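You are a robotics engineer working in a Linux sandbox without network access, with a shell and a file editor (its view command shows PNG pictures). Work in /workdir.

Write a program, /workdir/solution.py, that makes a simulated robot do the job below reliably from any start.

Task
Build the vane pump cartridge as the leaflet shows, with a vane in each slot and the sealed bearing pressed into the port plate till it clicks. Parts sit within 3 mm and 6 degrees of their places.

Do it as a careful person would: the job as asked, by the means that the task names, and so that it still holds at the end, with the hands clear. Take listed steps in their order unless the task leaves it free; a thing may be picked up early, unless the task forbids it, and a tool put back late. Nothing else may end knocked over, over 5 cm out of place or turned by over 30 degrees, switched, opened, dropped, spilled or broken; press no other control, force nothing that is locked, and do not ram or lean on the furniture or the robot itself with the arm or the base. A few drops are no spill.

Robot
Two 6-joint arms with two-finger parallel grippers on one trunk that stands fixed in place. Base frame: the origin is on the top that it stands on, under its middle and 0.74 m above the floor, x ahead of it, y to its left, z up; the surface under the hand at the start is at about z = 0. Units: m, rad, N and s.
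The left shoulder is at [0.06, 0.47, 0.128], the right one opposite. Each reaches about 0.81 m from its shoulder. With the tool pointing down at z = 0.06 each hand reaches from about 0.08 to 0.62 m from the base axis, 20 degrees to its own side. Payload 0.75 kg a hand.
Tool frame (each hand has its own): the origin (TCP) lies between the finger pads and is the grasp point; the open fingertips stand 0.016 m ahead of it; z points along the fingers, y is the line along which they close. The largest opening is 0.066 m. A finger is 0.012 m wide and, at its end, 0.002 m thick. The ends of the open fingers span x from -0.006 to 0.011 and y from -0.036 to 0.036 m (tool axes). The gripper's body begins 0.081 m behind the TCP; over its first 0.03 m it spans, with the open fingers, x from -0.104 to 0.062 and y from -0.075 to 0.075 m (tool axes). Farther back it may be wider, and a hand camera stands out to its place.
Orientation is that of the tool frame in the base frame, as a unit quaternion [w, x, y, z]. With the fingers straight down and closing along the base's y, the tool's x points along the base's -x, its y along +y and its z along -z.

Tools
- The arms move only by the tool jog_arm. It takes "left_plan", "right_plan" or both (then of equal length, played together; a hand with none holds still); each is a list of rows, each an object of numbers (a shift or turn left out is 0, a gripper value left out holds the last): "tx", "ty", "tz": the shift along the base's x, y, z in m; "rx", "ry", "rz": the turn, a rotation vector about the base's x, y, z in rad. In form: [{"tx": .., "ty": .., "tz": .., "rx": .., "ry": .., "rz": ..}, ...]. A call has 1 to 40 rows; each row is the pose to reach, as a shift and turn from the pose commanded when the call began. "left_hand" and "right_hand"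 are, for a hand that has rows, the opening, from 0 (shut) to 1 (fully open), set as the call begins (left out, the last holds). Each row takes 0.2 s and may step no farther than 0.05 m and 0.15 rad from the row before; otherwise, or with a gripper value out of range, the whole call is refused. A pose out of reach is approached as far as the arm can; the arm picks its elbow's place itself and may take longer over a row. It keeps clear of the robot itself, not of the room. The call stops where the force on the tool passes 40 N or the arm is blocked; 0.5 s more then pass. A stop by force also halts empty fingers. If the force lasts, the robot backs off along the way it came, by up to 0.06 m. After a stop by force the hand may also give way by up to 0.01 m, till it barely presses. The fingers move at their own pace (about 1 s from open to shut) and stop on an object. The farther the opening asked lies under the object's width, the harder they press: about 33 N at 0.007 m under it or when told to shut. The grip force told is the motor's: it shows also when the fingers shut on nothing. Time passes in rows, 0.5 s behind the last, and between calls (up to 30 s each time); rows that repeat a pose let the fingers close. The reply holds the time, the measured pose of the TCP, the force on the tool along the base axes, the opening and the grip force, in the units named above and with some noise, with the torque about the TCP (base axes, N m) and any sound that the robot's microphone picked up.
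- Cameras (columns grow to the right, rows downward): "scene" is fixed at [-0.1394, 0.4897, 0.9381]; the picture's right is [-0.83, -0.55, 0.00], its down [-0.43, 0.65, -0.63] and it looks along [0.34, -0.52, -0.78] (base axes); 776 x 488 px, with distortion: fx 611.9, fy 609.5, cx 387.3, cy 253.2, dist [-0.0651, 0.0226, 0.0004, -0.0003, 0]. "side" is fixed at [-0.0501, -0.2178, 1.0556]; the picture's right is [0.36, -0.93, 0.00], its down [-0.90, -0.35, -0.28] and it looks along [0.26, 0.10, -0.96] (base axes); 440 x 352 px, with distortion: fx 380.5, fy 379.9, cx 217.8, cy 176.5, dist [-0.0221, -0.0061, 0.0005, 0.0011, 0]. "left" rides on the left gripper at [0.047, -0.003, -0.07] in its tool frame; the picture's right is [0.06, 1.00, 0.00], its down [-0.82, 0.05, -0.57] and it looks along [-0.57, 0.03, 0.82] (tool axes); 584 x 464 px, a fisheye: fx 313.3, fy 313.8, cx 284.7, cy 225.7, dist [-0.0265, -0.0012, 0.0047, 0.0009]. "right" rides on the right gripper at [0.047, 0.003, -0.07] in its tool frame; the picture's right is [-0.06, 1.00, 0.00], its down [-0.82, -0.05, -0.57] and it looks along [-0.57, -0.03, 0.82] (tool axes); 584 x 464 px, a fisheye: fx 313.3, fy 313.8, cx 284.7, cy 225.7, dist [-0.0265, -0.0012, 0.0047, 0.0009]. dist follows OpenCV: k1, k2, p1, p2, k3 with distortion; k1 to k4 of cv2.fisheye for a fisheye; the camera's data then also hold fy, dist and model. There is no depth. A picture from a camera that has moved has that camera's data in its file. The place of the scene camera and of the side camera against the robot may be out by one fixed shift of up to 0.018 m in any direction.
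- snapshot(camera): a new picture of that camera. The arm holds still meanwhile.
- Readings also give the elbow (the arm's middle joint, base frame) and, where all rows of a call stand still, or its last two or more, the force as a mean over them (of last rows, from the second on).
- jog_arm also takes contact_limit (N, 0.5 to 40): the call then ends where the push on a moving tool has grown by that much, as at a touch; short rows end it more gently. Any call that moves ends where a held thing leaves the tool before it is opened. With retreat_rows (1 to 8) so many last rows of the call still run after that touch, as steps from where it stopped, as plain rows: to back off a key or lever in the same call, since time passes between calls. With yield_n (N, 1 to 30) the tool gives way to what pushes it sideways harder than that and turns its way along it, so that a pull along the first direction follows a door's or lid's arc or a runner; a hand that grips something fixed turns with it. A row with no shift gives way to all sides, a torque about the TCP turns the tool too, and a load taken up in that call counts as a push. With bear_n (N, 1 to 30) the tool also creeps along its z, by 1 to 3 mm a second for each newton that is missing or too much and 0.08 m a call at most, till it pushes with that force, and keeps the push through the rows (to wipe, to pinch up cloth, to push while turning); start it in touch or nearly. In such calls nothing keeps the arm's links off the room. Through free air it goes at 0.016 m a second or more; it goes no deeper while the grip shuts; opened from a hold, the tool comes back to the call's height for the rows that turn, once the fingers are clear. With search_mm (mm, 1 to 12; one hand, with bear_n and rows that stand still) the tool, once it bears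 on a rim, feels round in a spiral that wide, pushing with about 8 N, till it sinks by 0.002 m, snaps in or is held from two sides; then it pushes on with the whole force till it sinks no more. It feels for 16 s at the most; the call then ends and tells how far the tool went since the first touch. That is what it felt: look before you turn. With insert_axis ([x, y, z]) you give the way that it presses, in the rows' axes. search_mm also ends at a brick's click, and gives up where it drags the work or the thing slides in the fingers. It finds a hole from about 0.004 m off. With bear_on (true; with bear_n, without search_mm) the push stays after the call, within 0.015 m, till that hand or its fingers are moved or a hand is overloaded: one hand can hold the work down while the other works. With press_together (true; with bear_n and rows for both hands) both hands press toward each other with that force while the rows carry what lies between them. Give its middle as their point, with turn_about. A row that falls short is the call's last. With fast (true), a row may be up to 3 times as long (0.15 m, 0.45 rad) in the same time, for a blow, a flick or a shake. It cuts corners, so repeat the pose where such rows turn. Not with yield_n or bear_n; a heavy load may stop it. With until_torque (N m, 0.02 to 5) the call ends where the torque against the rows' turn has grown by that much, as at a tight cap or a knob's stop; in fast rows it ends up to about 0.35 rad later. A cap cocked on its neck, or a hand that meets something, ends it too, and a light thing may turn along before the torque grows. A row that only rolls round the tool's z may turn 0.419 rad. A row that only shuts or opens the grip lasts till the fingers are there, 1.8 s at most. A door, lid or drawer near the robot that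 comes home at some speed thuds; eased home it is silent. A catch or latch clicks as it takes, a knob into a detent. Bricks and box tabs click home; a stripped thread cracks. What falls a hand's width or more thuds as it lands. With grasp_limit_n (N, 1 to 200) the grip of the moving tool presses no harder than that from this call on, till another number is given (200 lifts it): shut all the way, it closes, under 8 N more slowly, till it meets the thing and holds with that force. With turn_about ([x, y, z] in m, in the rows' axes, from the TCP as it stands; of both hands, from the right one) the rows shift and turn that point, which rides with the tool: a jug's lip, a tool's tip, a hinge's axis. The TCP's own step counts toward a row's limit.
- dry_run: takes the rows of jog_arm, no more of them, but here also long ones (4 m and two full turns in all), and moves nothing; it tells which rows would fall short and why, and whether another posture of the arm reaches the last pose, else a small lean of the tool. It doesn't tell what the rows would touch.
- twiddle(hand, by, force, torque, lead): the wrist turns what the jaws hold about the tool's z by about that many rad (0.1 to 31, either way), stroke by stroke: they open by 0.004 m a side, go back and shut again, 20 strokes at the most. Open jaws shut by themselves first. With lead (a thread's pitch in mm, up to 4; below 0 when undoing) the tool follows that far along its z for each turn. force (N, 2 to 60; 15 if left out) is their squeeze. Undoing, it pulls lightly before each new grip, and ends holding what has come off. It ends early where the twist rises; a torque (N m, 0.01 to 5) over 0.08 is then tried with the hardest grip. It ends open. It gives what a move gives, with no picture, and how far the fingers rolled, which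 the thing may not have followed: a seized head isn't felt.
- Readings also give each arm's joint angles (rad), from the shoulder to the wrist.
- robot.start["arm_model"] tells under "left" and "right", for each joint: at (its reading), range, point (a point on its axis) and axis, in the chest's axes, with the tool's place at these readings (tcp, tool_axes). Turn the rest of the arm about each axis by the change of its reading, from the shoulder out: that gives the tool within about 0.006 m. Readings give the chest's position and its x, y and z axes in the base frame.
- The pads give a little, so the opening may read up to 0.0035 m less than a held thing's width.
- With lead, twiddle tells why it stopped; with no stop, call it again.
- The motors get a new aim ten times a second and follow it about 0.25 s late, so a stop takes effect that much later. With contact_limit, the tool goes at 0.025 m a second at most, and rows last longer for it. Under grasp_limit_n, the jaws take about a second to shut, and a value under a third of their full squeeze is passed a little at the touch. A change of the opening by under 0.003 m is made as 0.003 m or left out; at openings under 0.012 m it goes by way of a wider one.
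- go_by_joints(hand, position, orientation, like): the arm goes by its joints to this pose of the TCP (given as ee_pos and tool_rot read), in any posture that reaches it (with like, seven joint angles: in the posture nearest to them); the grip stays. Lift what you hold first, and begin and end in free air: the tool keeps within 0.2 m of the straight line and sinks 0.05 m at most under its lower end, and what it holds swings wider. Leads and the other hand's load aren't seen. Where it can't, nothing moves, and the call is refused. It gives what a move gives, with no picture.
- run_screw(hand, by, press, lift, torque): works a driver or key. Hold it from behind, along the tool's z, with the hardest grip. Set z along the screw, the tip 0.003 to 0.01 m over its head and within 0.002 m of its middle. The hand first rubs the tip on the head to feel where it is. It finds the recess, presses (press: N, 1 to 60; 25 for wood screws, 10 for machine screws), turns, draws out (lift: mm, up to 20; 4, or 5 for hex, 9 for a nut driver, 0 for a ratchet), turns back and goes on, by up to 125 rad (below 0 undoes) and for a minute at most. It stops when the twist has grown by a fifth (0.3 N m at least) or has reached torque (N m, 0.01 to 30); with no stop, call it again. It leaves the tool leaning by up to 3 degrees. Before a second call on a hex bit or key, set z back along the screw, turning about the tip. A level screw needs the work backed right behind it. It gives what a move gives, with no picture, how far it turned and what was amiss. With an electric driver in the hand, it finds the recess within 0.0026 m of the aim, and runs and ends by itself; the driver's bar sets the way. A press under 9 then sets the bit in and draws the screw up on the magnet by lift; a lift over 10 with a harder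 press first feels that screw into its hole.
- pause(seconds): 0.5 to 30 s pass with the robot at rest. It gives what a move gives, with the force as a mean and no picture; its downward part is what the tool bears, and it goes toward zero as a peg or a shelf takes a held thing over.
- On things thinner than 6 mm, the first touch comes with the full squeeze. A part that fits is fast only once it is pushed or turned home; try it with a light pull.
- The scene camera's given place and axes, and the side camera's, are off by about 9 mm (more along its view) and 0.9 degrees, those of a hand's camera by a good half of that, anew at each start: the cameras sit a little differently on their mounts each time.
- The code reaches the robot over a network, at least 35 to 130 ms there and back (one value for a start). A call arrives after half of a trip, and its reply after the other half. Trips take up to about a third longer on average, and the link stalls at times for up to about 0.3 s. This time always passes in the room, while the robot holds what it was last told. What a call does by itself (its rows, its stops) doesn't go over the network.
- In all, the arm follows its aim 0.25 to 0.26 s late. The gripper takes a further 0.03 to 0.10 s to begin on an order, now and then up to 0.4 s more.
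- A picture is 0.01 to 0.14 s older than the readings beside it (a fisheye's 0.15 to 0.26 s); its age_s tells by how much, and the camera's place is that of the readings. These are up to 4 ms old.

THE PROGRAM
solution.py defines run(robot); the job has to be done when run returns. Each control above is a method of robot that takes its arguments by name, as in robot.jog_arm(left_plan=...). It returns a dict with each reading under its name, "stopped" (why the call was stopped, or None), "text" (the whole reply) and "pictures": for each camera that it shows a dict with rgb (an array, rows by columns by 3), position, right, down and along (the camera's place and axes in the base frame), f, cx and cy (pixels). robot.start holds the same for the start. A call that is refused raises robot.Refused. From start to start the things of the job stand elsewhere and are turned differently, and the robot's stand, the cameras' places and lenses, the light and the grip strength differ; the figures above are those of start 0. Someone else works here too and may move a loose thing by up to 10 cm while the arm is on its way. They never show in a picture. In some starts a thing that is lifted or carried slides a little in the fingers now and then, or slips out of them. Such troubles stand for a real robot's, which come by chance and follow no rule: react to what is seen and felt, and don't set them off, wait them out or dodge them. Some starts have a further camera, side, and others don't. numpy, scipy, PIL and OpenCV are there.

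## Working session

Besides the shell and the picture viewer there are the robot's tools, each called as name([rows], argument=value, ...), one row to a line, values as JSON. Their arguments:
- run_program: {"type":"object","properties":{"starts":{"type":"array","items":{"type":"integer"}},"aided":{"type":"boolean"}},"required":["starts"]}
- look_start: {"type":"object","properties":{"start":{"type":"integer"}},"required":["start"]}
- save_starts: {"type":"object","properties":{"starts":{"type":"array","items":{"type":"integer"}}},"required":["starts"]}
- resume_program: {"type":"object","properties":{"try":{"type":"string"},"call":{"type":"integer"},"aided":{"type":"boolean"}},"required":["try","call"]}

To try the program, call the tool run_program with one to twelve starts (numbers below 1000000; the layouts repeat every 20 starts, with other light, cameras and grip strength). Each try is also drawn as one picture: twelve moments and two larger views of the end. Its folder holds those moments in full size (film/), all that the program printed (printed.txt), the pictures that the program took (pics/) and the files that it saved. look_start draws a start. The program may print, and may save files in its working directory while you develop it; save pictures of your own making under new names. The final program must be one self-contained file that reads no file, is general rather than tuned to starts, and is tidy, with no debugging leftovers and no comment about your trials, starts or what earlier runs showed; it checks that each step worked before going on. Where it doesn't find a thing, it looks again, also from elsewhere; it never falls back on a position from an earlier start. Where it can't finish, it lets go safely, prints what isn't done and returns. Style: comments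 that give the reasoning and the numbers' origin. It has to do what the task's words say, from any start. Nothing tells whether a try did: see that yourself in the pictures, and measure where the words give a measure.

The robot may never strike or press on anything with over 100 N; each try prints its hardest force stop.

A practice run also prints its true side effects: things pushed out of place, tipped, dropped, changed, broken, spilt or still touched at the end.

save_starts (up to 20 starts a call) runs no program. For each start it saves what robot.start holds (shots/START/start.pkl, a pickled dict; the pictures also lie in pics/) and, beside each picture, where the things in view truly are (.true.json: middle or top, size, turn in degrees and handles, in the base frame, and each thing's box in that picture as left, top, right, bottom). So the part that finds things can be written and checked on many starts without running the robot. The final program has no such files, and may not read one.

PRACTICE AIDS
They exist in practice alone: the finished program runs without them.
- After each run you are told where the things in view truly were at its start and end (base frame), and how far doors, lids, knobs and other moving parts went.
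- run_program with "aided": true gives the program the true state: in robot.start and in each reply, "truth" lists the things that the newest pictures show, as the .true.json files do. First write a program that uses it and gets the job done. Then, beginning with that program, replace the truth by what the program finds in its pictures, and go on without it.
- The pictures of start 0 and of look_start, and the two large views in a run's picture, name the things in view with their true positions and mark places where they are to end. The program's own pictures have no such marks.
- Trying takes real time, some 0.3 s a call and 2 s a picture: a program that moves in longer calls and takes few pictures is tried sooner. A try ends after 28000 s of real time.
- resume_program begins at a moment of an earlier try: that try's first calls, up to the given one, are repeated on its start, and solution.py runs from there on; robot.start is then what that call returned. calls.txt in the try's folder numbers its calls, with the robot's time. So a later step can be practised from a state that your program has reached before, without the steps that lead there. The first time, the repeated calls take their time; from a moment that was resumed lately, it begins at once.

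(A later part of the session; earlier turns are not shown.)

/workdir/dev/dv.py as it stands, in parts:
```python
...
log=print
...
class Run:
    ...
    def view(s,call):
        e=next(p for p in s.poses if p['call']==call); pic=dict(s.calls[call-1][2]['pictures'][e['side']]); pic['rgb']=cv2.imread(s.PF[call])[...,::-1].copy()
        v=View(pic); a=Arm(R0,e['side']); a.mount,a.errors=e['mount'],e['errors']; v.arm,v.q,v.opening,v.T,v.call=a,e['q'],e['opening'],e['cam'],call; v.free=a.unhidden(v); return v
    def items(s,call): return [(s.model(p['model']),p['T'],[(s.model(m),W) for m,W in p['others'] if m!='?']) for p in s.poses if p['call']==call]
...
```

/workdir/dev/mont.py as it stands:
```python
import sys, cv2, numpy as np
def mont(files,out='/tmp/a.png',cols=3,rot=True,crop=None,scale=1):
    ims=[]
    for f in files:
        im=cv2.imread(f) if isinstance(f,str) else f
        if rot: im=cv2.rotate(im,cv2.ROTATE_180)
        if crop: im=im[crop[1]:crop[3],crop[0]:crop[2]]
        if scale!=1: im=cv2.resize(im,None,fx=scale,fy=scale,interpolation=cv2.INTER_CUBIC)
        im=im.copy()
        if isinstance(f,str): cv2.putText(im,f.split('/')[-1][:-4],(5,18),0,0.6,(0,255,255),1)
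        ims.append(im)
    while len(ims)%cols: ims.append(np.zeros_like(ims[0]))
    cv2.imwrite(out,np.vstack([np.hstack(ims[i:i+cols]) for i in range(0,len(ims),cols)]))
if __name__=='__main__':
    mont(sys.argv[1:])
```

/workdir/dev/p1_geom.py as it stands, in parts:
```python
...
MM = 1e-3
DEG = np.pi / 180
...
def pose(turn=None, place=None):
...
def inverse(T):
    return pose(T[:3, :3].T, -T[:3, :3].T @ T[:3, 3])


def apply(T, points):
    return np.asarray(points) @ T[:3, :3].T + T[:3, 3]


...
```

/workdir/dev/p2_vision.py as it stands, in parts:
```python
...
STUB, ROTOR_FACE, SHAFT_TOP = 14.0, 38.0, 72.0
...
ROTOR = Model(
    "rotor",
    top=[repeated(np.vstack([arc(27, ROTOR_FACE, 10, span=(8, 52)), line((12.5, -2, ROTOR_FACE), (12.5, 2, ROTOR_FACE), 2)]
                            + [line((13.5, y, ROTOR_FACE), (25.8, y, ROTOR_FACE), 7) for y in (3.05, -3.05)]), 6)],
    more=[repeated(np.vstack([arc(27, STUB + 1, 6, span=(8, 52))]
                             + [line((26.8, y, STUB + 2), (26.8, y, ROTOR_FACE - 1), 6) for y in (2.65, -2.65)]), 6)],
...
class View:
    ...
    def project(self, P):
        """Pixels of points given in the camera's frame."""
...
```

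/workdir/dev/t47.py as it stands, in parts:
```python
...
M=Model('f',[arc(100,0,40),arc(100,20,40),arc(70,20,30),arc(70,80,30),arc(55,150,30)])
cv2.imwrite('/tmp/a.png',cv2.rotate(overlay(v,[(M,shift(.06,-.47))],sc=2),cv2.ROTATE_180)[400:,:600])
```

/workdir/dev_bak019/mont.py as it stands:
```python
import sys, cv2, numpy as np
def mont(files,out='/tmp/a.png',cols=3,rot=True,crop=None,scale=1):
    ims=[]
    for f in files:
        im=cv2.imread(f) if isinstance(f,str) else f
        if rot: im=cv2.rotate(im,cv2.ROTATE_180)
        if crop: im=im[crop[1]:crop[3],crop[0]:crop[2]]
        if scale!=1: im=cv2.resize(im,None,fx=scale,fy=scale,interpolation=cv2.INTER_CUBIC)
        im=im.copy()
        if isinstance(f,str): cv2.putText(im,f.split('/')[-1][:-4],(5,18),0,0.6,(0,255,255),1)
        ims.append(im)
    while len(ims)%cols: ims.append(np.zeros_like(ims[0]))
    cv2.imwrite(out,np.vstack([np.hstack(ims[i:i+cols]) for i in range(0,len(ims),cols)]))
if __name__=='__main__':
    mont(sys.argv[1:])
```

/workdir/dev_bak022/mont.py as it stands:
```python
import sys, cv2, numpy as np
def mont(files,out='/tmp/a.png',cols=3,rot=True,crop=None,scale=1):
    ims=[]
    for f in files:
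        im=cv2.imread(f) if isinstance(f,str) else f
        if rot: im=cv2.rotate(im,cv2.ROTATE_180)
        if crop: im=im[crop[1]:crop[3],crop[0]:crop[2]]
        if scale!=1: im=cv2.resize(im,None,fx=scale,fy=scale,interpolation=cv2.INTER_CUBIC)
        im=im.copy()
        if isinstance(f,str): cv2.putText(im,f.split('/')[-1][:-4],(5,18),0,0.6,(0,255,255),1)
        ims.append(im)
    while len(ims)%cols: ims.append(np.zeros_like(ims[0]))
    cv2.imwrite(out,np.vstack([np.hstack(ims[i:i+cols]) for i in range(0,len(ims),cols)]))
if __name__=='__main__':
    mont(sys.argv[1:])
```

run_program(starts=[60,63,65,72,74])

```text
start 60: the program ran to its end; ended at 782 s after 364 calls; force stops 0; side effects: none; picture: runs/028_start60/film.png
truly, at the start (base frame, m): cam ring middle [0.161, 0.188, 0.012], turned 87.0 degrees; slotted rotor middle [0.391, 0.188, 0.036], turned 44.0 degrees; carbon vane middle [0.204, -0.12, 0.016], turned -30.0 degrees; carbon vane middle [0.188, -0.148, 0.016], turned -30.0 degrees; carbon vane middle [0.172, -0.175, 0.016], turned -30.0 degrees; carbon vane middle [0.156, -0.203, 0.016], turned -30.0 degrees; carbon vane middle [0.14, -0.231, 0.016], turned -30.0 degrees; carbon vane middle [0.124, -0.258, 0.016], turned -30.0 degrees; port plate middle [0.358, -0.176, 0.01], turned 64.0 degrees; sealed bearing middle [0.343, -0.375, 0.005], turned -66.0 degrees; leaflet middle [0.565, -0.081, 0.133], turned -92.0 degrees; vane rack middle [0.164, -0.189, 0.006], turned -120.0 degrees; rotor block middle [0.27, 0.285, 0.008], turned -90.0 degrees; dowel pins carton middle [0.68, -0.52, 0.025], turned -85.0 degrees
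truly, at the end (base frame, m): cam ring middle [0.235, 0.0, 0.058], turned -90.0 degrees; slotted rotor middle [0.235, 0.0, 0.068], turned -147.0 degrees; carbon vane middle [0.251, 0.011, 0.058], turned -147.0 degrees; carbon vane middle [0.234, 0.022, 0.058], turned -89.0 degrees; carbon vane middle [0.218, -0.01, 0.058], turned 32.0 degrees; port plate middle [0.235, 0.0, 0.08], turned 90.0 degrees; sealed bearing middle [0.235, 0.0, 0.09], turned 113.0 degrees; rotor block middle [0.27, 0.285, 0.008], turned -90.0 degrees; vane rack middle [0.163, -0.195, 0.006], turned -120.0 degrees
Done: all parts are seen in their seats, and the bearing has clicked home.

start 63: the program ran to its end; ended at 883 s after 370 calls; force stops 0; side effects: none; picture: runs/028_start63/film.png
truly, at the start (base frame, m): cam ring middle [0.381, 0.166, 0.012], turned 141.0 degrees; slotted rotor middle [0.091, 0.033, 0.036], turned -7.0 degrees; carbon vane middle [0.195, -0.137, 0.016], turned 24.0 degrees; carbon vane middle [0.208, -0.167, 0.016], turned 24.0 degrees; carbon vane middle [0.221, -0.196, 0.016], turned 24.0 degrees; carbon vane middle [0.234, -0.225, 0.016], turned 24.0 degrees; carbon vane middle [0.247, -0.254, 0.016], turned 24.0 degrees; carbon vane middle [0.26, -0.284, 0.016], turned 24.0 degrees; port plate middle [0.399, -0.033, 0.01], turned -155.0 degrees; sealed bearing middle [0.107, -0.203, 0.005], turned 42.0 degrees; vane rack middle [0.227, -0.211, 0.006], turned -66.0 degrees; leaflet middle [0.587, 0.106, 0.133], turned -92.0 degrees; rotor block middle [0.27, 0.285, 0.008], turned -90.0 degrees
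truly, at the end (base frame, m): cam ring middle [0.235, 0.0, 0.058], turned 90.0 degrees; slotted rotor middle [0.235, 0.0, 0.068], turned 152.0 degrees; carbon vane middle [0.252, 0.011, 0.058], turned -148.0 degrees; carbon vane middle [0.234, 0.023, 0.058], turned -88.0 degrees; carbon vane middle [0.254, -0.01, 0.058], turned 152.0 degrees; carbon vane middle [0.218, -0.011, 0.058], turned -148.0 degrees; carbon vane middle [0.216, 0.01, 0.058], turned -27.0 degrees; carbon vane middle [0.236, -0.02, 0.058], turned -88.0 degrees; port plate middle [0.235, 0.0, 0.08], turned 90.0 degrees; sealed bearing middle [0.235, 0.0, 0.09], turned 49.0 degrees; rotor block middle [0.27, 0.285, 0.008], turned -90.0 degrees; vane rack middle [0.225, -0.214, 0.006], turned -67.0 degrees
Setback: the bearing is not where it was
Done: all parts are seen in their seats, and the bearing has clicked home.

start 65: the program ran to its end; ended at 746 s after 350 calls; force stops 0; side effects: none; picture: runs/028_start65/film.png
truly, at the start (base frame, m): cam ring middle [0.376, -0.079, 0.012], turned -102.0 degrees; slotted rotor middle [0.382, 0.189, 0.036], turned 91.0 degrees; carbon vane middle [0.155, -0.253, 0.016], turned 35.0 degrees; carbon vane middle [0.174, -0.28, 0.016], turned 35.0 degrees; carbon vane middle [0.192, -0.306, 0.016], turned 35.0 degrees; carbon vane middle [0.21, -0.332, 0.016], turned 35.0 degrees; carbon vane middle [0.228, -0.358, 0.016], turned 35.0 degrees; carbon vane middle [0.246, -0.385, 0.016], turned 35.0 degrees; port plate middle [0.012, -0.143, 0.01], turned -44.0 degrees; sealed bearing middle [0.427, -0.205, 0.005], turned -154.0 degrees; vane rack middle [0.201, -0.319, 0.006], turned -55.0 degrees; rotor block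 middle [0.27, 0.185, 0.008], turned -90.0 degrees
truly, at the end (base frame, m): cam ring middle [0.235, -0.1, 0.058], turned 90.0 degrees; slotted rotor middle [0.235, -0.1, 0.068], turned 30.0 degrees; carbon vane middle [0.252, -0.11, 0.058], turned 150.0 degrees; carbon vane middle [0.252, -0.09, 0.058], turned -150.0 degrees; carbon vane middle [0.217, -0.111, 0.058], turned 30.0 degrees; carbon vane middle [0.235, -0.08, 0.058], turned -90.0 degrees; carbon vane middle [0.216, -0.09, 0.058], turned -29.0 degrees; carbon vane middle [0.235, -0.121, 0.058], turned 91.0 degrees; port plate middle [0.235, -0.1, 0.08], turned 90.0 degrees; sealed bearing middle [0.235, -0.1, 0.09], turned -157.0 degrees; vane rack middle [0.2, -0.321, 0.006], turned -56.0 degrees; rotor block middle [0.27, 0.185, 0.008], turned -90.0 degrees
Setback: the bearing is not where it was
Done: all parts are seen in their seats, and the bearing has clicked home.

start 72: the program ran to its end; ended at 1045 s after 461 calls; force stops 0; side effects: none; picture: runs/028_start72/film.png
truly, at the start (base frame, m): cam ring middle [0.221, 0.312, 0.012], turned 158.0 degrees; slotted rotor middle [0.139, 0.098, 0.036], turned 123.0 degrees; carbon vane middle [0.359, -0.039, 0.016], turned -25.0 degrees; carbon vane middle [0.346, -0.068, 0.016], turned -25.0 degrees; carbon vane middle [0.332, -0.097, 0.016], turned -25.0 degrees; carbon vane middle [0.319, -0.126, 0.016], turned -25.0 degrees; carbon vane middle [0.305, -0.155, 0.016], turned -25.0 degrees; carbon vane middle [0.292, -0.184, 0.016], turned -25.0 degrees; port plate middle [0.42, 0.048, 0.01], turned -178.0 degrees; sealed bearing middle [0.211, -0.023, 0.005], turned 91.0 degrees; vane rack middle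 [0.326, -0.111, 0.006], turned -115.0 degrees; rotor block middle [0.32, 0.435, 0.008], turned -90.0 degrees; leaflet middle [0.617, 0.087, 0.133], turned -82.0 degrees
truly, at the end (base frame, m): cam ring middle [0.285, 0.15, 0.058], turned 90.0 degrees; slotted rotor middle [0.285, 0.15, 0.068], turned 88.0 degrees; carbon vane middle [0.302, 0.159, 0.058], turned -152.0 degrees; carbon vane middle [0.302, 0.14, 0.058], turned 148.0 degrees; carbon vane middle [0.286, 0.17, 0.058], turned 88.0 degrees; port plate middle [0.285, 0.15, 0.08], turned 90.0 degrees; sealed bearing middle [0.285, 0.15, 0.09], turned 97.0 degrees; rotor block middle [0.32, 0.435, 0.008], turned -90.0 degrees; vane rack middle [0.326, -0.109, 0.006], turned -114.0 degrees
Setback: stopped in row 5 (left hand): the held thing left the tool; the commanded pose is now the measured one
Setback: stopped in row 6 (left hand): the held thing left the tool; the commanded pose is now the measured one
Done: all parts are seen in their seats, and the bearing has clicked home.

start 74: the program ran to its end; ended at 789 s after 354 calls; force stops 0; side effects: none; picture: runs/028_start74/film.png
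truly, at the start (base frame, m): cam ring middle [0.422, 0.156, 0.012], turned -159.0 degrees; slotted rotor middle [0.224, 0.258, 0.036], turned -172.0 degrees; carbon vane middle [0.108, -0.037, 0.016], turned 26.0 degrees; carbon vane middle [0.122, -0.066, 0.016], turned 26.0 degrees; carbon vane middle [0.136, -0.095, 0.016], turned 26.0 degrees; carbon vane middle [0.15, -0.124, 0.016], turned 26.0 degrees; carbon vane middle [0.164, -0.152, 0.016], turned 26.0 degrees; carbon vane middle [0.178, -0.181, 0.016], turned 26.0 degrees; port plate middle [0.385, -0.084, 0.01], turned -85.0 degrees; sealed bearing middle [0.289, -0.29, 0.005], turned 79.0 degrees; vane rack middle [0.143, -0.109, 0.006], turned -64.0 degrees; rotor block middle [0.32, 0.335, 0.008], turned -90.0 degrees; leaflet middle [0.63, 0.134, 0.133], turned -80.0 degrees
truly, at the end (base frame, m): cam ring middle [0.285, 0.05, 0.058], turned 89.0 degrees; slotted rotor middle [0.285, 0.05, 0.068], turned -32.0 degrees; carbon vane middle [0.302, 0.04, 0.058], turned -32.0 degrees; carbon vane middle [0.304, 0.06, 0.058], turned 28.0 degrees; carbon vane middle [0.268, 0.061, 0.058], turned 148.0 degrees; carbon vane middle [0.286, 0.07, 0.058], turned -92.0 degrees; carbon vane middle [0.266, 0.04, 0.058], turned 28.0 degrees; carbon vane middle [0.284, 0.03, 0.058], turned 88.0 degrees; port plate middle [0.285, 0.05, 0.08], turned -90.0 degrees; sealed bearing middle [0.285, 0.05, 0.09], turned 63.0 degrees; rotor block middle [0.32, 0.335, 0.008], turned -90.0 degrees
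Done: all parts are seen in their seats, and the bearing has clicked home.
```

View /workdir/runs/028_start72/film.png

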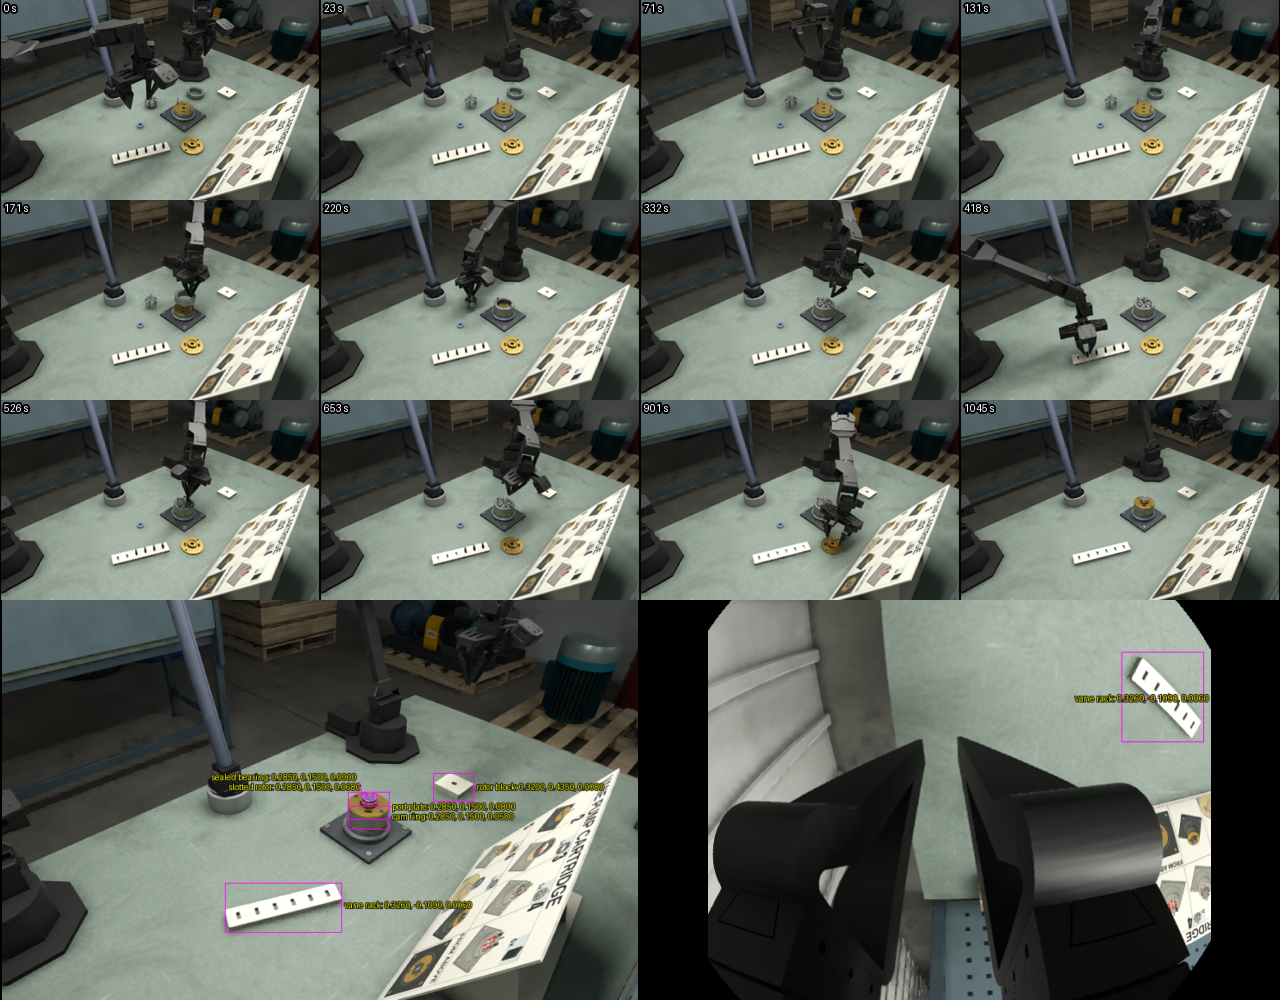

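```bash
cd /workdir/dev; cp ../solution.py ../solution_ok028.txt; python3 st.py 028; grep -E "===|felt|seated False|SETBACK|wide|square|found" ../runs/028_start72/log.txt
```

```text
== cam ring 23
 first sd [0.61 0.53 0.33 0.89 0.72 0.85] score p5 0.59
 later sd [0.79 0.33 0.29 0.45 1.45 0.7 ] score p5 0.72
== rotor 23
 first sd [0.9  0.65 0.48 0.9  0.96 0.75] score p5 0.55
 later sd [0.43 0.61 2.06 1.3  1.46 1.22] score p5 0.64
    ('028_start72', 117, 0, 2, 0.75, 150, array([-0.2 ,  0.46, -2.86,  1.56,  1.89, -0.51]))
    ('028_start72', 119, 0, 3, 0.74, 147, array([ 0.45, -0.04,  3.6 , -0.33, -2.75,  0.27]))
== vane 66
 first sd [0.52 0.38 0.44 0.61 1.27 0.58] score p5 0.98
 later sd [0.28 0.14 0.84 0.37 1.05 0.36] score p5 0.86
  lean -35 2 n [43. 43. 43.] score [0.99 0.99] [0.3  0.22 0.09 0.34 0.09 0.22]
  lean -30 4 n [39. 40. 40.] score [0.99 0.99] [0.35 0.27 0.21 0.68 0.48 0.09]
  lean -25 2 n [37.  37.5 38. ] score [0.99 0.99] [0.36 0.12 0.33 0.37 0.48 0.03]
  lean -20 4 n [36. 37. 38.] score [0.98 0.99] [0.41 0.09 0.06 0.29 0.9  0.37]
  lean -15 10 n [31. 36. 40.] score [0.96 0.99] [0.25 0.17 0.07 0.24 0.69 0.37]
  lean -10 36 n [28. 34. 36.] score [0.77 0.98] [0.36 0.17 0.29 0.49 1.03 0.41]
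  lean -5 4 n [28. 29. 30.] score [0.87 0.98] [0.62 0.13 0.76 0.19 0.82 0.09]
  lean 0 4 n [23.  24.5 25. ] score [0.94 0.97] [0.11 0.31 0.77 0.33 1.52 0.11]
== port plate 26
 first sd [0.51 0.38 0.47 0.23 0.8  0.47] score p5 0.68
 later sd [0.24 0.26 0.37 0.27 0.21 0.25] score p5 0.61
== bearing 30
 first sd [0.29 0.25 0.14 0.45 0.35 0.  ] score p5 0.79
 later sd [0.09 0.09 0.25 0.32 0.28 0.  ] score p5 0.81
at cam ring [ 1.04  1.53  1.89  1.91 30.66]
at rotor [-0.11  0.02  0.37  1.63  1.84]
at vane [11.64 11.97 13.25 13.73 14.43]
at port plate [0.2  2.47 3.54 3.9  4.61]
at bearing [3.18 3.82 3.87 4.06 4.09]
seated cam ring [-3.94 -3.24 -3.09 -1.95 -0.33] [0.49 0.63 3.94 0.75 1.2  1.39]
seated rotor [-0.88 -0.48 -0.44  0.1   0.43] [0.58 0.56 0.88 1.11 1.16 1.57]
seated port plate [-2.44 -2.11 -0.28  0.93  1.16] [2.44 1.62 2.44 0.77 1.24 1.51]
seated bearing [-1.4  -0.82 -0.51 -0.47 -0.32] [0.52 0.55 1.4  0.7  0.67 0.  ]
[43] === direct cam ring [41.98 42.   24.  ] left lean 0 cost 0.3 [0.29 0.15]
[75] === direct rotor [26.8  26.98 38.  ] left lean 0 cost 0.0 [0.29 0.15]
[91] === SETBACK stopped in row 5 (left hand): the held thing left the tool; the commanded pose is now the measured one
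[100] === found rotor [26.8  26.98 38.  ] merit 1.26 [140.66  99.08  -3.72  -0.15  -0.04   4.87]
[100] === direct rotor [26.8  26.98 38.  ] left lean 0 cost 0.0 [0.29 0.15]
[130] === direct vane [ 7.   2.4 24. ] right lean -35 cost 4.4 [0.29 0.13]
[156] === relay vane [ 7.   2.4 24. ] right lean -15 cost 3.7 [0.14 0.12]
[182] === direct vane [ 7.   2.4 24. ] left lean -10 cost 1.7 [0.29 0.17]
[222] === relay vane [ 7.   2.4 24. ] right lean -15 cost 3.7 [0.14 0.12]
[242] === direct vane [ 7.   2.4 24. ] left lean -10 cost 1.7 [0.27 0.16]
[270] === direct vane [ 7.   2.4 24. ] left lean -30 cost 4.7 [0.27 0.14]
[299] === direct vane [ 7.   2.4 24. ] left lean -25 cost 3.2 [0.31 0.14]
[329] === direct vane [ 7.   2.4 24. ] left lean -20 cost 2.5 [0.31 0.16]
[357] === direct port plate [41.98 42.   19.  ] left lean -10 cost 0.3 [0.29 0.15]
[372] === SETBACK stopped in row 6 (left hand): the held thing left the tool; the commanded pose is now the measured one
[381] === found port plate [41.98 42.   19.  ] merit 1.39 [424.34  47.16  -0.22  -0.44   1.1   91.79]
[381] === direct port plate [41.98 42.   19.  ] left lean 10 cost 0.2 [0.29 0.15]
[412] === direct bearing [13.95 14.   10.  ] left lean 0 cost 2.0 [0.29 0.15]
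```

run_program(starts=[75,76,78,79,70,71])

```text
start 75: the program ran to its end; ended at 849 s after 388 calls; force stops 0; side effects: none; picture: runs/029_start75/film.png
truly, at the start (base frame, m): cam ring middle [0.388, 0.197, 0.012], turned 82.0 degrees; slotted rotor middle [0.193, 0.256, 0.036], turned 121.0 degrees; carbon vane middle [0.184, -0.084, 0.016], turned 16.0 degrees; carbon vane middle [0.193, -0.115, 0.016], turned 16.0 degrees; carbon vane middle [0.201, -0.146, 0.016], turned 16.0 degrees; carbon vane middle [0.21, -0.177, 0.016], turned 16.0 degrees; carbon vane middle [0.219, -0.207, 0.016], turned 16.0 degrees; carbon vane middle [0.228, -0.238, 0.016], turned 16.0 degrees; port plate middle [0.379, -0.002, 0.01], turned -159.0 degrees; sealed bearing middle [0.325, -0.09, 0.005], turned 107.0 degrees; vane rack middle [0.206, -0.161, 0.006], turned -74.0 degrees; leaflet middle [0.601, 0.097, 0.133], turned -83.0 degrees; rotor block middle [0.27, 0.385, 0.008], turned -90.0 degrees
truly, at the end (base frame, m): cam ring middle [0.235, 0.1, 0.058], turned -90.0 degrees; slotted rotor middle [0.235, 0.1, 0.068], turned 90.0 degrees; carbon vane middle [0.252, 0.11, 0.058], turned 30.0 degrees; carbon vane middle [0.217, 0.11, 0.058], turned -30.0 degrees; port plate middle [0.235, 0.1, 0.08], turned -90.0 degrees; sealed bearing middle [0.235, 0.1, 0.09], turned -42.0 degrees; rotor block middle [0.27, 0.385, 0.008], turned -90.0 degrees; vane rack middle [0.202, -0.165, 0.006], turned -74.0 degrees
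Done: all parts are seen in their seats, and the bearing has clicked home.

start 76: the program ran to its end; ended at 838 s after 366 calls; force stops 0; side effects: none; picture: runs/029_start76/film.png
truly, at the start (base frame, m): cam ring middle [0.15, 0.052, 0.012], turned -90.0 degrees; slotted rotor middle [0.441, 0.298, 0.036], turned 55.0 degrees; carbon vane middle [0.291, -0.001, 0.016], turned -17.0 degrees; carbon vane middle [0.282, -0.032, 0.016], turned -17.0 degrees; carbon vane middle [0.273, -0.062, 0.016], turned -17.0 degrees; carbon vane middle [0.263, -0.093, 0.016], turned -17.0 degrees; carbon vane middle [0.254, -0.124, 0.016], turned -17.0 degrees; carbon vane middle [0.245, -0.154, 0.016], turned -17.0 degrees; port plate middle [0.41, -0.117, 0.01], turned 8.0 degrees; sealed bearing middle [0.442, 0.015, 0.005], turned -137.0 degrees; vane rack middle [0.268, -0.078, 0.006], turned -107.0 degrees; leaflet middle [0.626, 0.023, 0.133], turned -88.0 degrees
truly, at the end (base frame, m): cam ring middle [0.285, 0.15, 0.058], turned 90.0 degrees; slotted rotor middle [0.285, 0.15, 0.068], turned 91.0 degrees; port plate middle [0.285, 0.15, 0.08], turned 90.0 degrees; sealed bearing middle [0.285, 0.15, 0.09], turned -137.0 degrees; rotor block middle [0.32, 0.435, 0.008], turned -90.0 degrees
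Done: all parts are seen in their seats, and the bearing has clicked home.

start 78: the program ran to its end; ended at 863 s after 384 calls; force stops 0; side effects: none; picture: runs/029_start78/film.png
truly, at the start (base frame, m): cam ring middle [0.44, 0.198, 0.012], turned 39.0 degrees; slotted rotor middle [0.136, 0.137, 0.036], turned 123.0 degrees; carbon vane middle [0.159, -0.005, 0.016], turned 25.0 degrees; carbon vane middle [0.173, -0.034, 0.016], turned 25.0 degrees; carbon vane middle [0.186, -0.063, 0.016], turned 25.0 degrees; carbon vane middle [0.2, -0.092, 0.016], turned 25.0 degrees; carbon vane middle [0.213, -0.121, 0.016], turned 25.0 degrees; carbon vane middle [0.226, -0.15, 0.016], turned 25.0 degrees; port plate middle [0.423, -0.022, 0.01], turned -23.0 degrees; sealed bearing middle [0.146, 0.065, 0.005], turned -82.0 degrees; vane rack middle [0.193, -0.078, 0.006], turned -65.0 degrees; rotor block middle [0.32, 0.435, 0.008], turned -90.0 degrees; leaflet middle [0.639, 0.13, 0.133], turned -97.0 degrees
truly, at the end (base frame, m): cam ring middle [0.285, 0.15, 0.058], turned -90.0 degrees; slotted rotor middle [0.285, 0.15, 0.068], turned 152.0 degrees; port plate middle [0.285, 0.15, 0.08], turned -90.0 degrees; sealed bearing middle [0.285, 0.15, 0.09], turned -81.0 degrees; rotor block middle [0.32, 0.435, 0.008], turned -90.0 degrees
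Done: all parts are seen in their seats, and the bearing has clicked home.

start 79: the program ran to its end; ended at 794 s after 355 calls; force stops 0; side effects: none; picture: runs/029_start79/film.png
truly, at the start (base frame, m): cam ring middle [0.416, 0.231, 0.012], turned 81.0 degrees; slotted rotor middle [0.244, 0.258, 0.036], turned 166.0 degrees; carbon vane middle [0.106, 0.048, 0.016], turned 34.0 degrees; carbon vane middle [0.124, 0.022, 0.016], turned 34.0 degrees; carbon vane middle [0.142, -0.005, 0.016], turned 34.0 degrees; carbon vane middle [0.159, -0.032, 0.016], turned 34.0 degrees; carbon vane middle [0.177, -0.058, 0.016], turned 34.0 degrees; carbon vane middle [0.195, -0.085, 0.016], turned 34.0 degrees; port plate middle [0.309, -0.308, 0.01], turned 140.0 degrees; sealed bearing middle [0.433, -0.001, 0.005], turned -55.0 degrees; leaflet middle [0.605, 0.079, 0.133], turned -94.0 degrees; vane rack middle [0.15, -0.018, 0.006], turned -56.0 degrees; rotor block middle [0.32, 0.385, 0.008], turned -90.0 degrees
truly, at the end (base frame, m): cam ring middle [0.285, 0.1, 0.058], turned -90.0 degrees; slotted rotor middle [0.285, 0.1, 0.068], turned 150.0 degrees; port plate middle [0.285, 0.1, 0.08], turned 90.0 degrees; sealed bearing middle [0.285, 0.1, 0.09], turned 79.0 degrees; rotor block middle [0.32, 0.385, 0.008], turned -90.0 degrees
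Done: all parts are seen in their seats, and the bearing has clicked home.

start 70: the program ran to its end; ended at 987 s after 432 calls; force stops 0; side effects: none; picture: runs/029_start70/film.png
truly, at the start (base frame, m): cam ring middle [0.388, 0.205, 0.012], turned 62.0 degrees; slotted rotor middle [0.157, 0.076, 0.036], turned -25.0 degrees; carbon vane middle [0.236, -0.087, 0.016], turned -11.0 degrees; carbon vane middle [0.231, -0.118, 0.016], turned -11.0 degrees; carbon vane middle [0.225, -0.15, 0.016], turned -11.0 degrees; carbon vane middle [0.219, -0.181, 0.016], turned -11.0 degrees; carbon vane middle [0.213, -0.212, 0.016], turned -11.0 degrees; carbon vane middle [0.207, -0.244, 0.016], turned -11.0 degrees; port plate middle [0.107, -0.105, 0.01], turned -131.0 degrees; sealed bearing middle [0.273, -0.357, 0.005], turned 76.0 degrees; vane rack middle [0.222, -0.165, 0.006], turned -101.0 degrees; rotor block middle [0.32, 0.335, 0.008], turned -90.0 degrees; leaflet middle [0.649, -0.042, 0.133], turned -85.0 degrees
truly, at the end (base frame, m): cam ring middle [0.285, 0.05, 0.058], turned 90.0 degrees; slotted rotor middle [0.285, 0.05, 0.068], turned 151.0 degrees; port plate middle [0.285, 0.05, 0.08], turned 90.0 degrees; sealed bearing middle [0.285, 0.05, 0.09], turned -101.0 degrees; rotor block middle [0.32, 0.335, 0.008], turned -90.0 degrees; vane rack middle [0.218, -0.17, 0.006], turned -101.0 degrees
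Done: all parts are seen in their seats, and the bearing has clicked home.

start 71: the program ran to its end; ended at 817 s after 364 calls; force stops 0; side effects: none; picture: runs/029_start71/film.png
truly, at the start (base frame, m): cam ring middle [0.383, 0.094, 0.012], turned 26.0 degrees; slotted rotor middle [0.375, -0.072, 0.036], turned -102.0 degrees; carbon vane middle [0.175, -0.094, 0.016], turned 25.0 degrees; carbon vane middle [0.189, -0.123, 0.016], turned 25.0 degrees; carbon vane middle [0.202, -0.152, 0.016], turned 25.0 degrees; carbon vane middle [0.215, -0.182, 0.016], turned 25.0 degrees; carbon vane middle [0.229, -0.211, 0.016], turned 25.0 degrees; carbon vane middle [0.242, -0.24, 0.016], turned 25.0 degrees; port plate middle [0.056, -0.132, 0.01], turned -171.0 degrees; sealed bearing middle [0.312, -0.234, 0.005], turned 68.0 degrees; rotor block middle [0.32, 0.235, 0.008], turned -90.0 degrees; vane sets carton middle [0.73, 0.46, 0.025], turned -94.0 degrees; vane rack middle [0.209, -0.167, 0.006], turned -65.0 degrees
truly, at the end (base frame, m): cam ring middle [0.285, -0.05, 0.058], turned 90.0 degrees; slotted rotor middle [0.285, -0.05, 0.068], turned 90.0 degrees; carbon vane middle [0.303, -0.04, 0.058], turned -151.0 degrees; carbon vane middle [0.285, -0.028, 0.058], turned -90.0 degrees; carbon vane middle [0.285, -0.07, 0.058], turned 90.0 degrees; carbon vane middle [0.268, -0.04, 0.058], turned 150.0 degrees; port plate middle [0.285, -0.05, 0.08], turned 90.0 degrees; sealed bearing middle [0.285, -0.05, 0.09], turned -114.0 degrees; rotor block middle [0.32, 0.235, 0.008], turned -90.0 degrees; vane rack middle [0.207, -0.167, 0.006], turned -65.0 degrees
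Setback: the cam ring is not where it was
Done: all parts are seen in their seats, and the bearing has clicked home.
```

```bash
cd /workdir/dev; python3 st.py 029; for s in 75 76 78 79 70 71; do echo $s; grep -E "felt|seated False|SETBACK|wide|square|found|relay|NOTE" ../runs/029_start$s/log.txt | cut -c1-170; done; grep -h " seated" ../runs/02[89]*/log.txt | wc -l; grep -h "faces" ../runs/02[89]*/log.txt | awk '{$1="";$2=""; gsub(/[\[\]]/,""); m=0; for(i=1;i<=NF;i++) if($i>m)m=$i; print m}' | sort -n | tail -5;  grep -h "  slot" ../runs/02[89]*/log.txt | awk '{print $5}' | sort -n | tail -3
```

```text
== cam ring 30
 first sd [1.43 0.53 0.59 0.82 1.08 1.88] score p5 0.59
 later sd [0.95 0.58 0.5  0.71 1.6  0.6 ] score p5 0.70
== rotor 27
 first sd [0.43 0.62 0.82 1.11 0.92 0.51] score p5 0.57
 later sd [0.33 0.4  1.93 0.98 1.3  1.04] score p5 0.68
    ('029_start79', 87, 0, 1, 0.75, 141, array([-2.14,  0.33,  2.77,  0.77,  1.3 ,  0.06]))
== vane 88
 first sd [0.61 0.32 0.34 0.56 1.36 0.47] score p5 0.98
 later sd [0.36 0.19 0.59 0.51 1.05 0.73] score p5 0.67
  lean -35 6 n [39. 40. 41.] score [0.94 0.99] [0.33 0.13 0.18 0.25 0.32 0.06]
  lean -25 6 n [39. 39. 40.] score [0.93 0.99] [0.25 0.06 0.25 0.39 1.17 0.86]
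  lean -20 4 n [37. 38. 38.] score [0.8  0.96] [0.35 0.37 0.43 0.53 0.43 0.28]
  lean -15 18 n [31. 36. 40.] score [0.69 0.98] [0.31 0.13 0.28 0.27 1.01 0.21]
  lean -10 54 n [28. 35. 39.] score [0.61 0.98] [0.39 0.2  0.26 0.45 1.09 0.26]
== port plate 28
 first sd [0.81 0.19 0.35 0.32 0.57 0.54] score p5 0.70
 later sd [0.11 0.03 0.09 0.1  0.15 0.57] score p5 0.66
== bearing 32
 first sd [0.34 0.31 0.21 0.43 0.63 0.  ] score p5 0.77
 later sd [0.11 0.09 0.13 0.2  0.51 0.  ] score p5 0.85
at cam ring [ 1.38  1.4   2.17  2.27  2.6  16.68]
at rotor [0.87 1.06 1.14 1.32 2.39 2.4 ]
at vane [11.33 12.09 13.16 13.59 14.55]
at port plate [0.56 1.52 3.58 3.67 3.78 4.25]
at bearing [3.8  3.92 4.22 4.22 5.12 6.98]
seated cam ring [-3.29 -3.2  -3.18 -3.13 -0.42  0.27] [0.41 0.35 3.29 1.26 0.75 1.4 ]
seated rotor [-0.93 -0.62 -0.45 -0.38 -0.33 -0.32] [0.67 0.79 0.93 1.3  1.17 2.27]
seated port plate [-1.6  -0.91  0.47  0.68  0.89  1.21] [2.22 1.67 1.6  1.49 2.43 1.75]
seated bearing [-1.22 -1.08 -0.81 -0.73 -0.55 -0.41] [0.42 0.37 1.22 0.62 0.53 0.  ]
75
[154] === relay vane [ 7.   2.4 24. ] right lean -10 cost 3.3 [ 0.26 -0.04]
[201] === relay vane [ 7.   2.4 24. ] right lean -10 cost 3.2 [ 0.26 -0.04]
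[247] === relay vane [ 7.   2.4 24. ] right lean -10 cost 3.5 [ 0.26 -0.04]
[385] NOTE jog_arm None [('heard', 'snap')]
76
[57] === found rotor [26.8  26.98 38.  ] merit 1.46 [441.58 296.27  -1.73   0.47   0.55  54.51]
[363] NOTE jog_arm None [('heard', 'snap')]
78
[133] === relay vane [ 7.   2.4 24. ] right lean -10 cost 3.2 [0.3 0. ]
[183] === relay vane [ 7.   2.4 24. ] right lean -10 cost 3.2 [0.3 0. ]
[279] NOTE jog_arm stopped in row 2 (left hand): it sank and bears again, or is held from two sides; the commanded pose is now the measured one [('the left tool went sinc
[280]  felt [-0.94 -0.15 10.83 -2.97  1.49  0.01]
[381] NOTE jog_arm None [('heard', 'snap')]
79
[234] NOTE jog_arm stopped in row 2 (left hand): it sank and bears again, or is held from two sides; the commanded pose is now the measured one [('the left tool went sinc
[235]  felt [-0.03 -0.5  12.31 -1.53  0.95  0.64]
[352] NOTE jog_arm None [('heard', 'snap')]
70
[58] === found port plate [41.98 42.   19.  ] merit 1.16 [ 105.35 -104.5     0.5    -1.01    0.43  139.14]
[182] === relay vane [ 7.   2.4 24. ] right lean -10 cost 3.1 [0.14 0.06]
[229] === relay vane [ 7.   2.4 24. ] right lean -10 cost 3.2 [0.14 0.06]
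[279] === relay vane [ 7.   2.4 24. ] right lean -10 cost 3.5 [0.14 0.06]
[429] NOTE jog_arm None [('heard', 'snap')]
71
[49] === SETBACK the cam ring is not where it was
[57] === found cam ring [41.98 42.   24.  ] merit 1.73 [332.23 143.11  -1.1   -0.96  -0.22 116.68]
[89] NOTE jog_arm stopped in row 2 (left hand): it sank and bears again, or is held from two sides; the commanded pose is now the measured one [('the left tool went since
[90]  felt [ 0.73  0.75 11.1   0.54  1.4   0.6 ]
[91] NOTE jog_arm stopped in row 2 (left hand): it sank and bears again, or is held from two sides; the commanded pose is now the measured one [('the left tool went since
[92]  felt [0.73 0.23 2.33 0.17 1.52 0.33]
[361] NOTE jog_arm None [('heard', 'snap')]
110
0.25
0.25
0.27
0.28
0.41
0.00
0.00
0.06
```

```bash
cd /workdir/dev; cat tr.py; for s in 028_start63 028_start60 029_start71; do echo $s; grep -E "=== direct vane|tuck| at |felt" ../runs/$s/log.txt | cut -c1-150; done
```

```text
# true vane positions in the rotor's frame, from aided runs
import pickle,glob,sys,numpy as np
for d in sorted(glob.glob(f'/workdir/runs/{sys.argv[1]}*')):
    st,calls=pickle.load(open(d+'/rec.pkl','rb')); last=None
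    for k,(n,kw,r) in enumerate(calls):
        if isinstance(r,dict) and r.get('truth'):
            t=r['truth']; t=t['things'] if isinstance(t,dict) else t
            ro=[x for x in t if 'slotted' in x['name']]
            if not ro: continue
            c=np.array(ro[0]['centre'][:2])
            V=sorted((round(np.degrees(np.arctan2(*(np.array(x['centre'][:2])-c)[::-1]))),round(1e3*np.linalg.norm(np.array(x['centre'][:2])-c),1)) for x in t if 'carbon' in x['name'] and abs(x['centre'][2]-.058)<.002)
            if len(V)>=len(last or []): last=V; yaw=ro[0].get('turn',ro[0].get('turned'))
    print(d[-11:],last,ro and ro[0])
028_start63
[65]  at [-2.31 -1.09 30.66 -0.44  0.02  0.32]
[67]  felt [-1.53 -0.67 18.07 -0.1   0.03  0.66]
[69]  felt [-1.79 -0.81  1.24 -0.79  0.43 -0.35]
[98]  at [ 0.8   0.34  0.37 -0.17 -0.8   0.4 ]
[103] === direct vane [ 7.   2.4 24. ] right lean -10 cost 1.7 [ 0.24 -0.02]
[124]  at [-0.82 -0.31 15.31  0.41 -0.21  0.18]
[125]  tuck r 22.0 -> [-1.97  0.01 -2.39 -0.09 -0.24  0.01]
[130] === direct vane [ 7.   2.4 24. ] right lean -10 cost 1.8 [0.22 0.01]
[151]  at [-0.22  0.72 14.19 -0.18 -0.1   0.33]
[152]  tuck r 21.7 -> [-2.07  0.35 -1.2   0.12  0.02  0.23]
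[157] === direct vane [ 7.   2.4 24. ] right lean -15 cost 1.8 [ 0.22 -0.01]
[178]  at [-0.74 -0.05 12.82  0.23  0.01  0.09]
[179]  tuck r 21.2 -> [-1.34 -0.39 -0.8   0.11 -0.03 -0.01]
[184] === direct vane [ 7.   2.4 24. ] right lean -10 cost 2.1 [ 0.26 -0.01]
[209]  at [ 0.25 -0.11 12.17  0.03 -0.07  0.15]
[210]  tuck r 22.1 -> [ 0.05 -0.16 -0.5  -0.13 -0.03 -0.21]
[215] === direct vane [ 7.   2.4 24. ] right lean 0 cost 3.4 [0.24 0.02]
[238]  at [ 0.4  -0.39 12.8   0.05 -0.11 -0.56]
[239]  tuck r 23.1 -> [-4.47  0.6  -2.12 -0.01 -0.01  0.62]
[244] === direct vane [ 7.   2.4 24. ] right lean -5 cost 3.7 [0.26 0.01]
[272]  at [ 1.13  0.71 12.95  0.32 -0.11 -0.24]
[273]  tuck r 23.1 -> [-1.94 -0.96  0.32  0.31 -0.57 -0.05]
[304]  at [-0.26 -0.08  3.9   0.39 -0.21  0.15]
[346]  at [-0.19 -0.2   3.82  0.31 -0.24  0.32]
028_start60
[67]  at [ 1.68  0.49  1.91  0.42 -0.23  0.42]
[93]  at [0.62 0.4  0.02 0.09 0.66 0.1 ]
[98] === direct vane [ 7.   2.4 24. ] right lean -10 cost 1.7 [ 0.24 -0.02]
[120]  at [-0.56  0.14 12.53  0.17 -0.16 -0.06]
[121]  tuck r 22.2 -> [-2.63  0.37 -1.19 -0.3  -0.35  0.09]
[126] === direct vane [ 7.   2.4 24. ] right lean -10 cost 1.7 [ 0.25 -0.01]
[151]  at [-0.96  1.13 14.32 -0.01  0.09 -0.27]
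[152]  tuck r 21.0 -> [-0.46 -0.59 -3.36 -0.01 -0.1  -0.59]
[157] === direct vane [ 7.   2.4 24. ] right lean -10 cost 1.8 [0.22 0.01]
[185]  at [-0.53  0.21 12.66 -0.06  0.22 -0.09]
[186]  tuck r 21.4 -> [-1.79  0.14 -2.82  0.18 -0.08  0.25]
[191] === direct vane [ 7.   2.4 24. ] right lean -10 cost 2.0 [ 0.22 -0.01]
[212]  at [ 0.59  0.04 14.48 -0.    0.01  0.11]
[213]  tuck r 22.5 -> [-2.08 -0.12 -1.47  0.6  -0.62  0.27]
[218] === direct vane [ 7.   2.4 24. ] right lean 0 cost 3.3 [0.23 0.02]
[239]  at [ 0.36  0.14 14.66 -0.06 -0.27 -0.1 ]
[240]  tuck r 23.1 -> [-4.29  1.04 -1.89 -0.07  0.08  0.13]
[245] === direct vane [ 7.   2.4 24. ] right lean -5 cost 3.3 [0.25 0.01]
[271]  at [-0.03  0.18 13.76 -0.23 -0.11 -0.02]
[272]  tuck r 21.9 -> [-0.84 -0.41 -0.97  0.18 -0.18 -0.12]
[303]  at [ 0.63  0.41  2.47 -0.37  0.11  0.04]
[341]  at [ 0.06 -0.    3.18  0.34  0.3   0.  ]
029_start71
[88]  at [ 1.34  0.72 16.68  0.66  0.16  0.09]
[90]  felt [ 0.73  0.75 11.1   0.54  1.4   0.6 ]
[92]  felt [0.73 0.23 2.33 0.17 1.52 0.33]
[121]  at [-0.27  0.16  2.39  0.75 -0.91 -0.63]
[126] === direct vane [ 7.   2.4 24. ] right lean -10 cost 1.7 [ 0.27 -0.04]
[146]  at [-0.15  0.23 13.21 -0.23  0.05  0.26]
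[147]  tuck r 21.7 -> [-0.99  0.03 -0.59 -0.03  0.11  0.01]
[152] === direct vane [ 7.   2.4 24. ] right lean -10 cost 1.7 [ 0.28 -0.07]
[175]  at [ 0.12 -0.98 13.2   0.32 -0.01 -0.17]
[176]  tuck r 22.9 -> [-2.16  0.3  -2.22 -0.56 -0.57  0.2 ]
[181] === direct vane [ 7.   2.4 24. ] right lean -15 cost 1.9 [ 0.27 -0.06]
[201]  at [-0.06  0.7  12.66  0.29  0.12 -0.16]
[202]  tuck r 21.8 -> [-0.12 -0.54 -1.1   0.02 -0.51  0.19]
[207] === direct vane [ 7.   2.4 24. ] right lean -10 cost 1.9 [ 0.3  -0.07]
[228]  at [ 0.51 -0.17 13.59  0.09 -0.14 -0.05]
[229]  tuck r 22.4 -> [-1.61 -0.36 -2.61 -0.1   0.22 -0.7 ]
[234] === direct vane [ 7.   2.4 24. ] right lean -10 cost 2.0 [ 0.28 -0.03]
[257]  at [-0.35  0.09 13.41 -0.4  -0.29 -0.34]
[258]  tuck r 22.4 -> [-2.33  0.88 -2.67 -0.08 -0.08  0.04]
[263] === direct vane [ 7.   2.4 24. ] right lean -10 cost 2.3 [ 0.3  -0.04]
[285]  at [ 0.51  0.61 13.01 -0.02 -0.24 -0.15]
[286]  tuck r 22.4 -> [-1.32 -0.66 -1.42  0.16 -0.29 -0.13]
[317]  at [-0.98 -0.45  3.78 -0.2   0.25 -0.19]
[343]  at [ 0.19 -0.5   5.12 -0.19 -0.06  0.1 ]
```

```bash
cd /workdir/dev; cat > t48.py <<'E'
# rectified overhead views of the rotor at each vane inspection
from dv import *
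import sys,re
ims=[]
for name in sys.argv[1:]:
    R=Run(name); calls=[int(l.split(']')[0][1:]) for l in open(R.d+'/log.txt') if '   slot' in l]
    for c in calls[-6:]:
        v=R.view(c); T=[t for m,t,_ in R.items(c) if m is ROTOR][-1]
        T=pose(None,T[:3,3]); x,y=np.meshgrid(np.arange(-36,36,.25),np.arange(36,-36,-.25))
        P=np.dstack([x,y,np.full_like(x,ROTOR_FACE)])*MM
        uv=v.project(apply(inverse(v.T)@T,P)).astype(np.float32)
        im=cv2.remap(v.rgb[...,::-1],uv[...,0],uv[...,1],cv2.INTER_CUBIC)
        im=(255*(im/255.)**.6).astype(np.uint8)
        for r in (13,27,30):
            for a in np.arange(0,360,4)*DEG: im[int(144+4*r*np.sin(a)),int(144+4*r*np.cos(a))]=(0,0,255)
        cv2.putText(im,f'{name[-2:]} {c}',(2,14),0,.5,(0,255,255)); ims.append(im)
cv2.imwrite('/tmp/a.png',np.vstack([np.hstack(ims[i:i+6]) for i in range(0,len(ims),6)]))
E
python3 t48.py 028_start63 028_start60 029_start71
```

```text
(no output)
```

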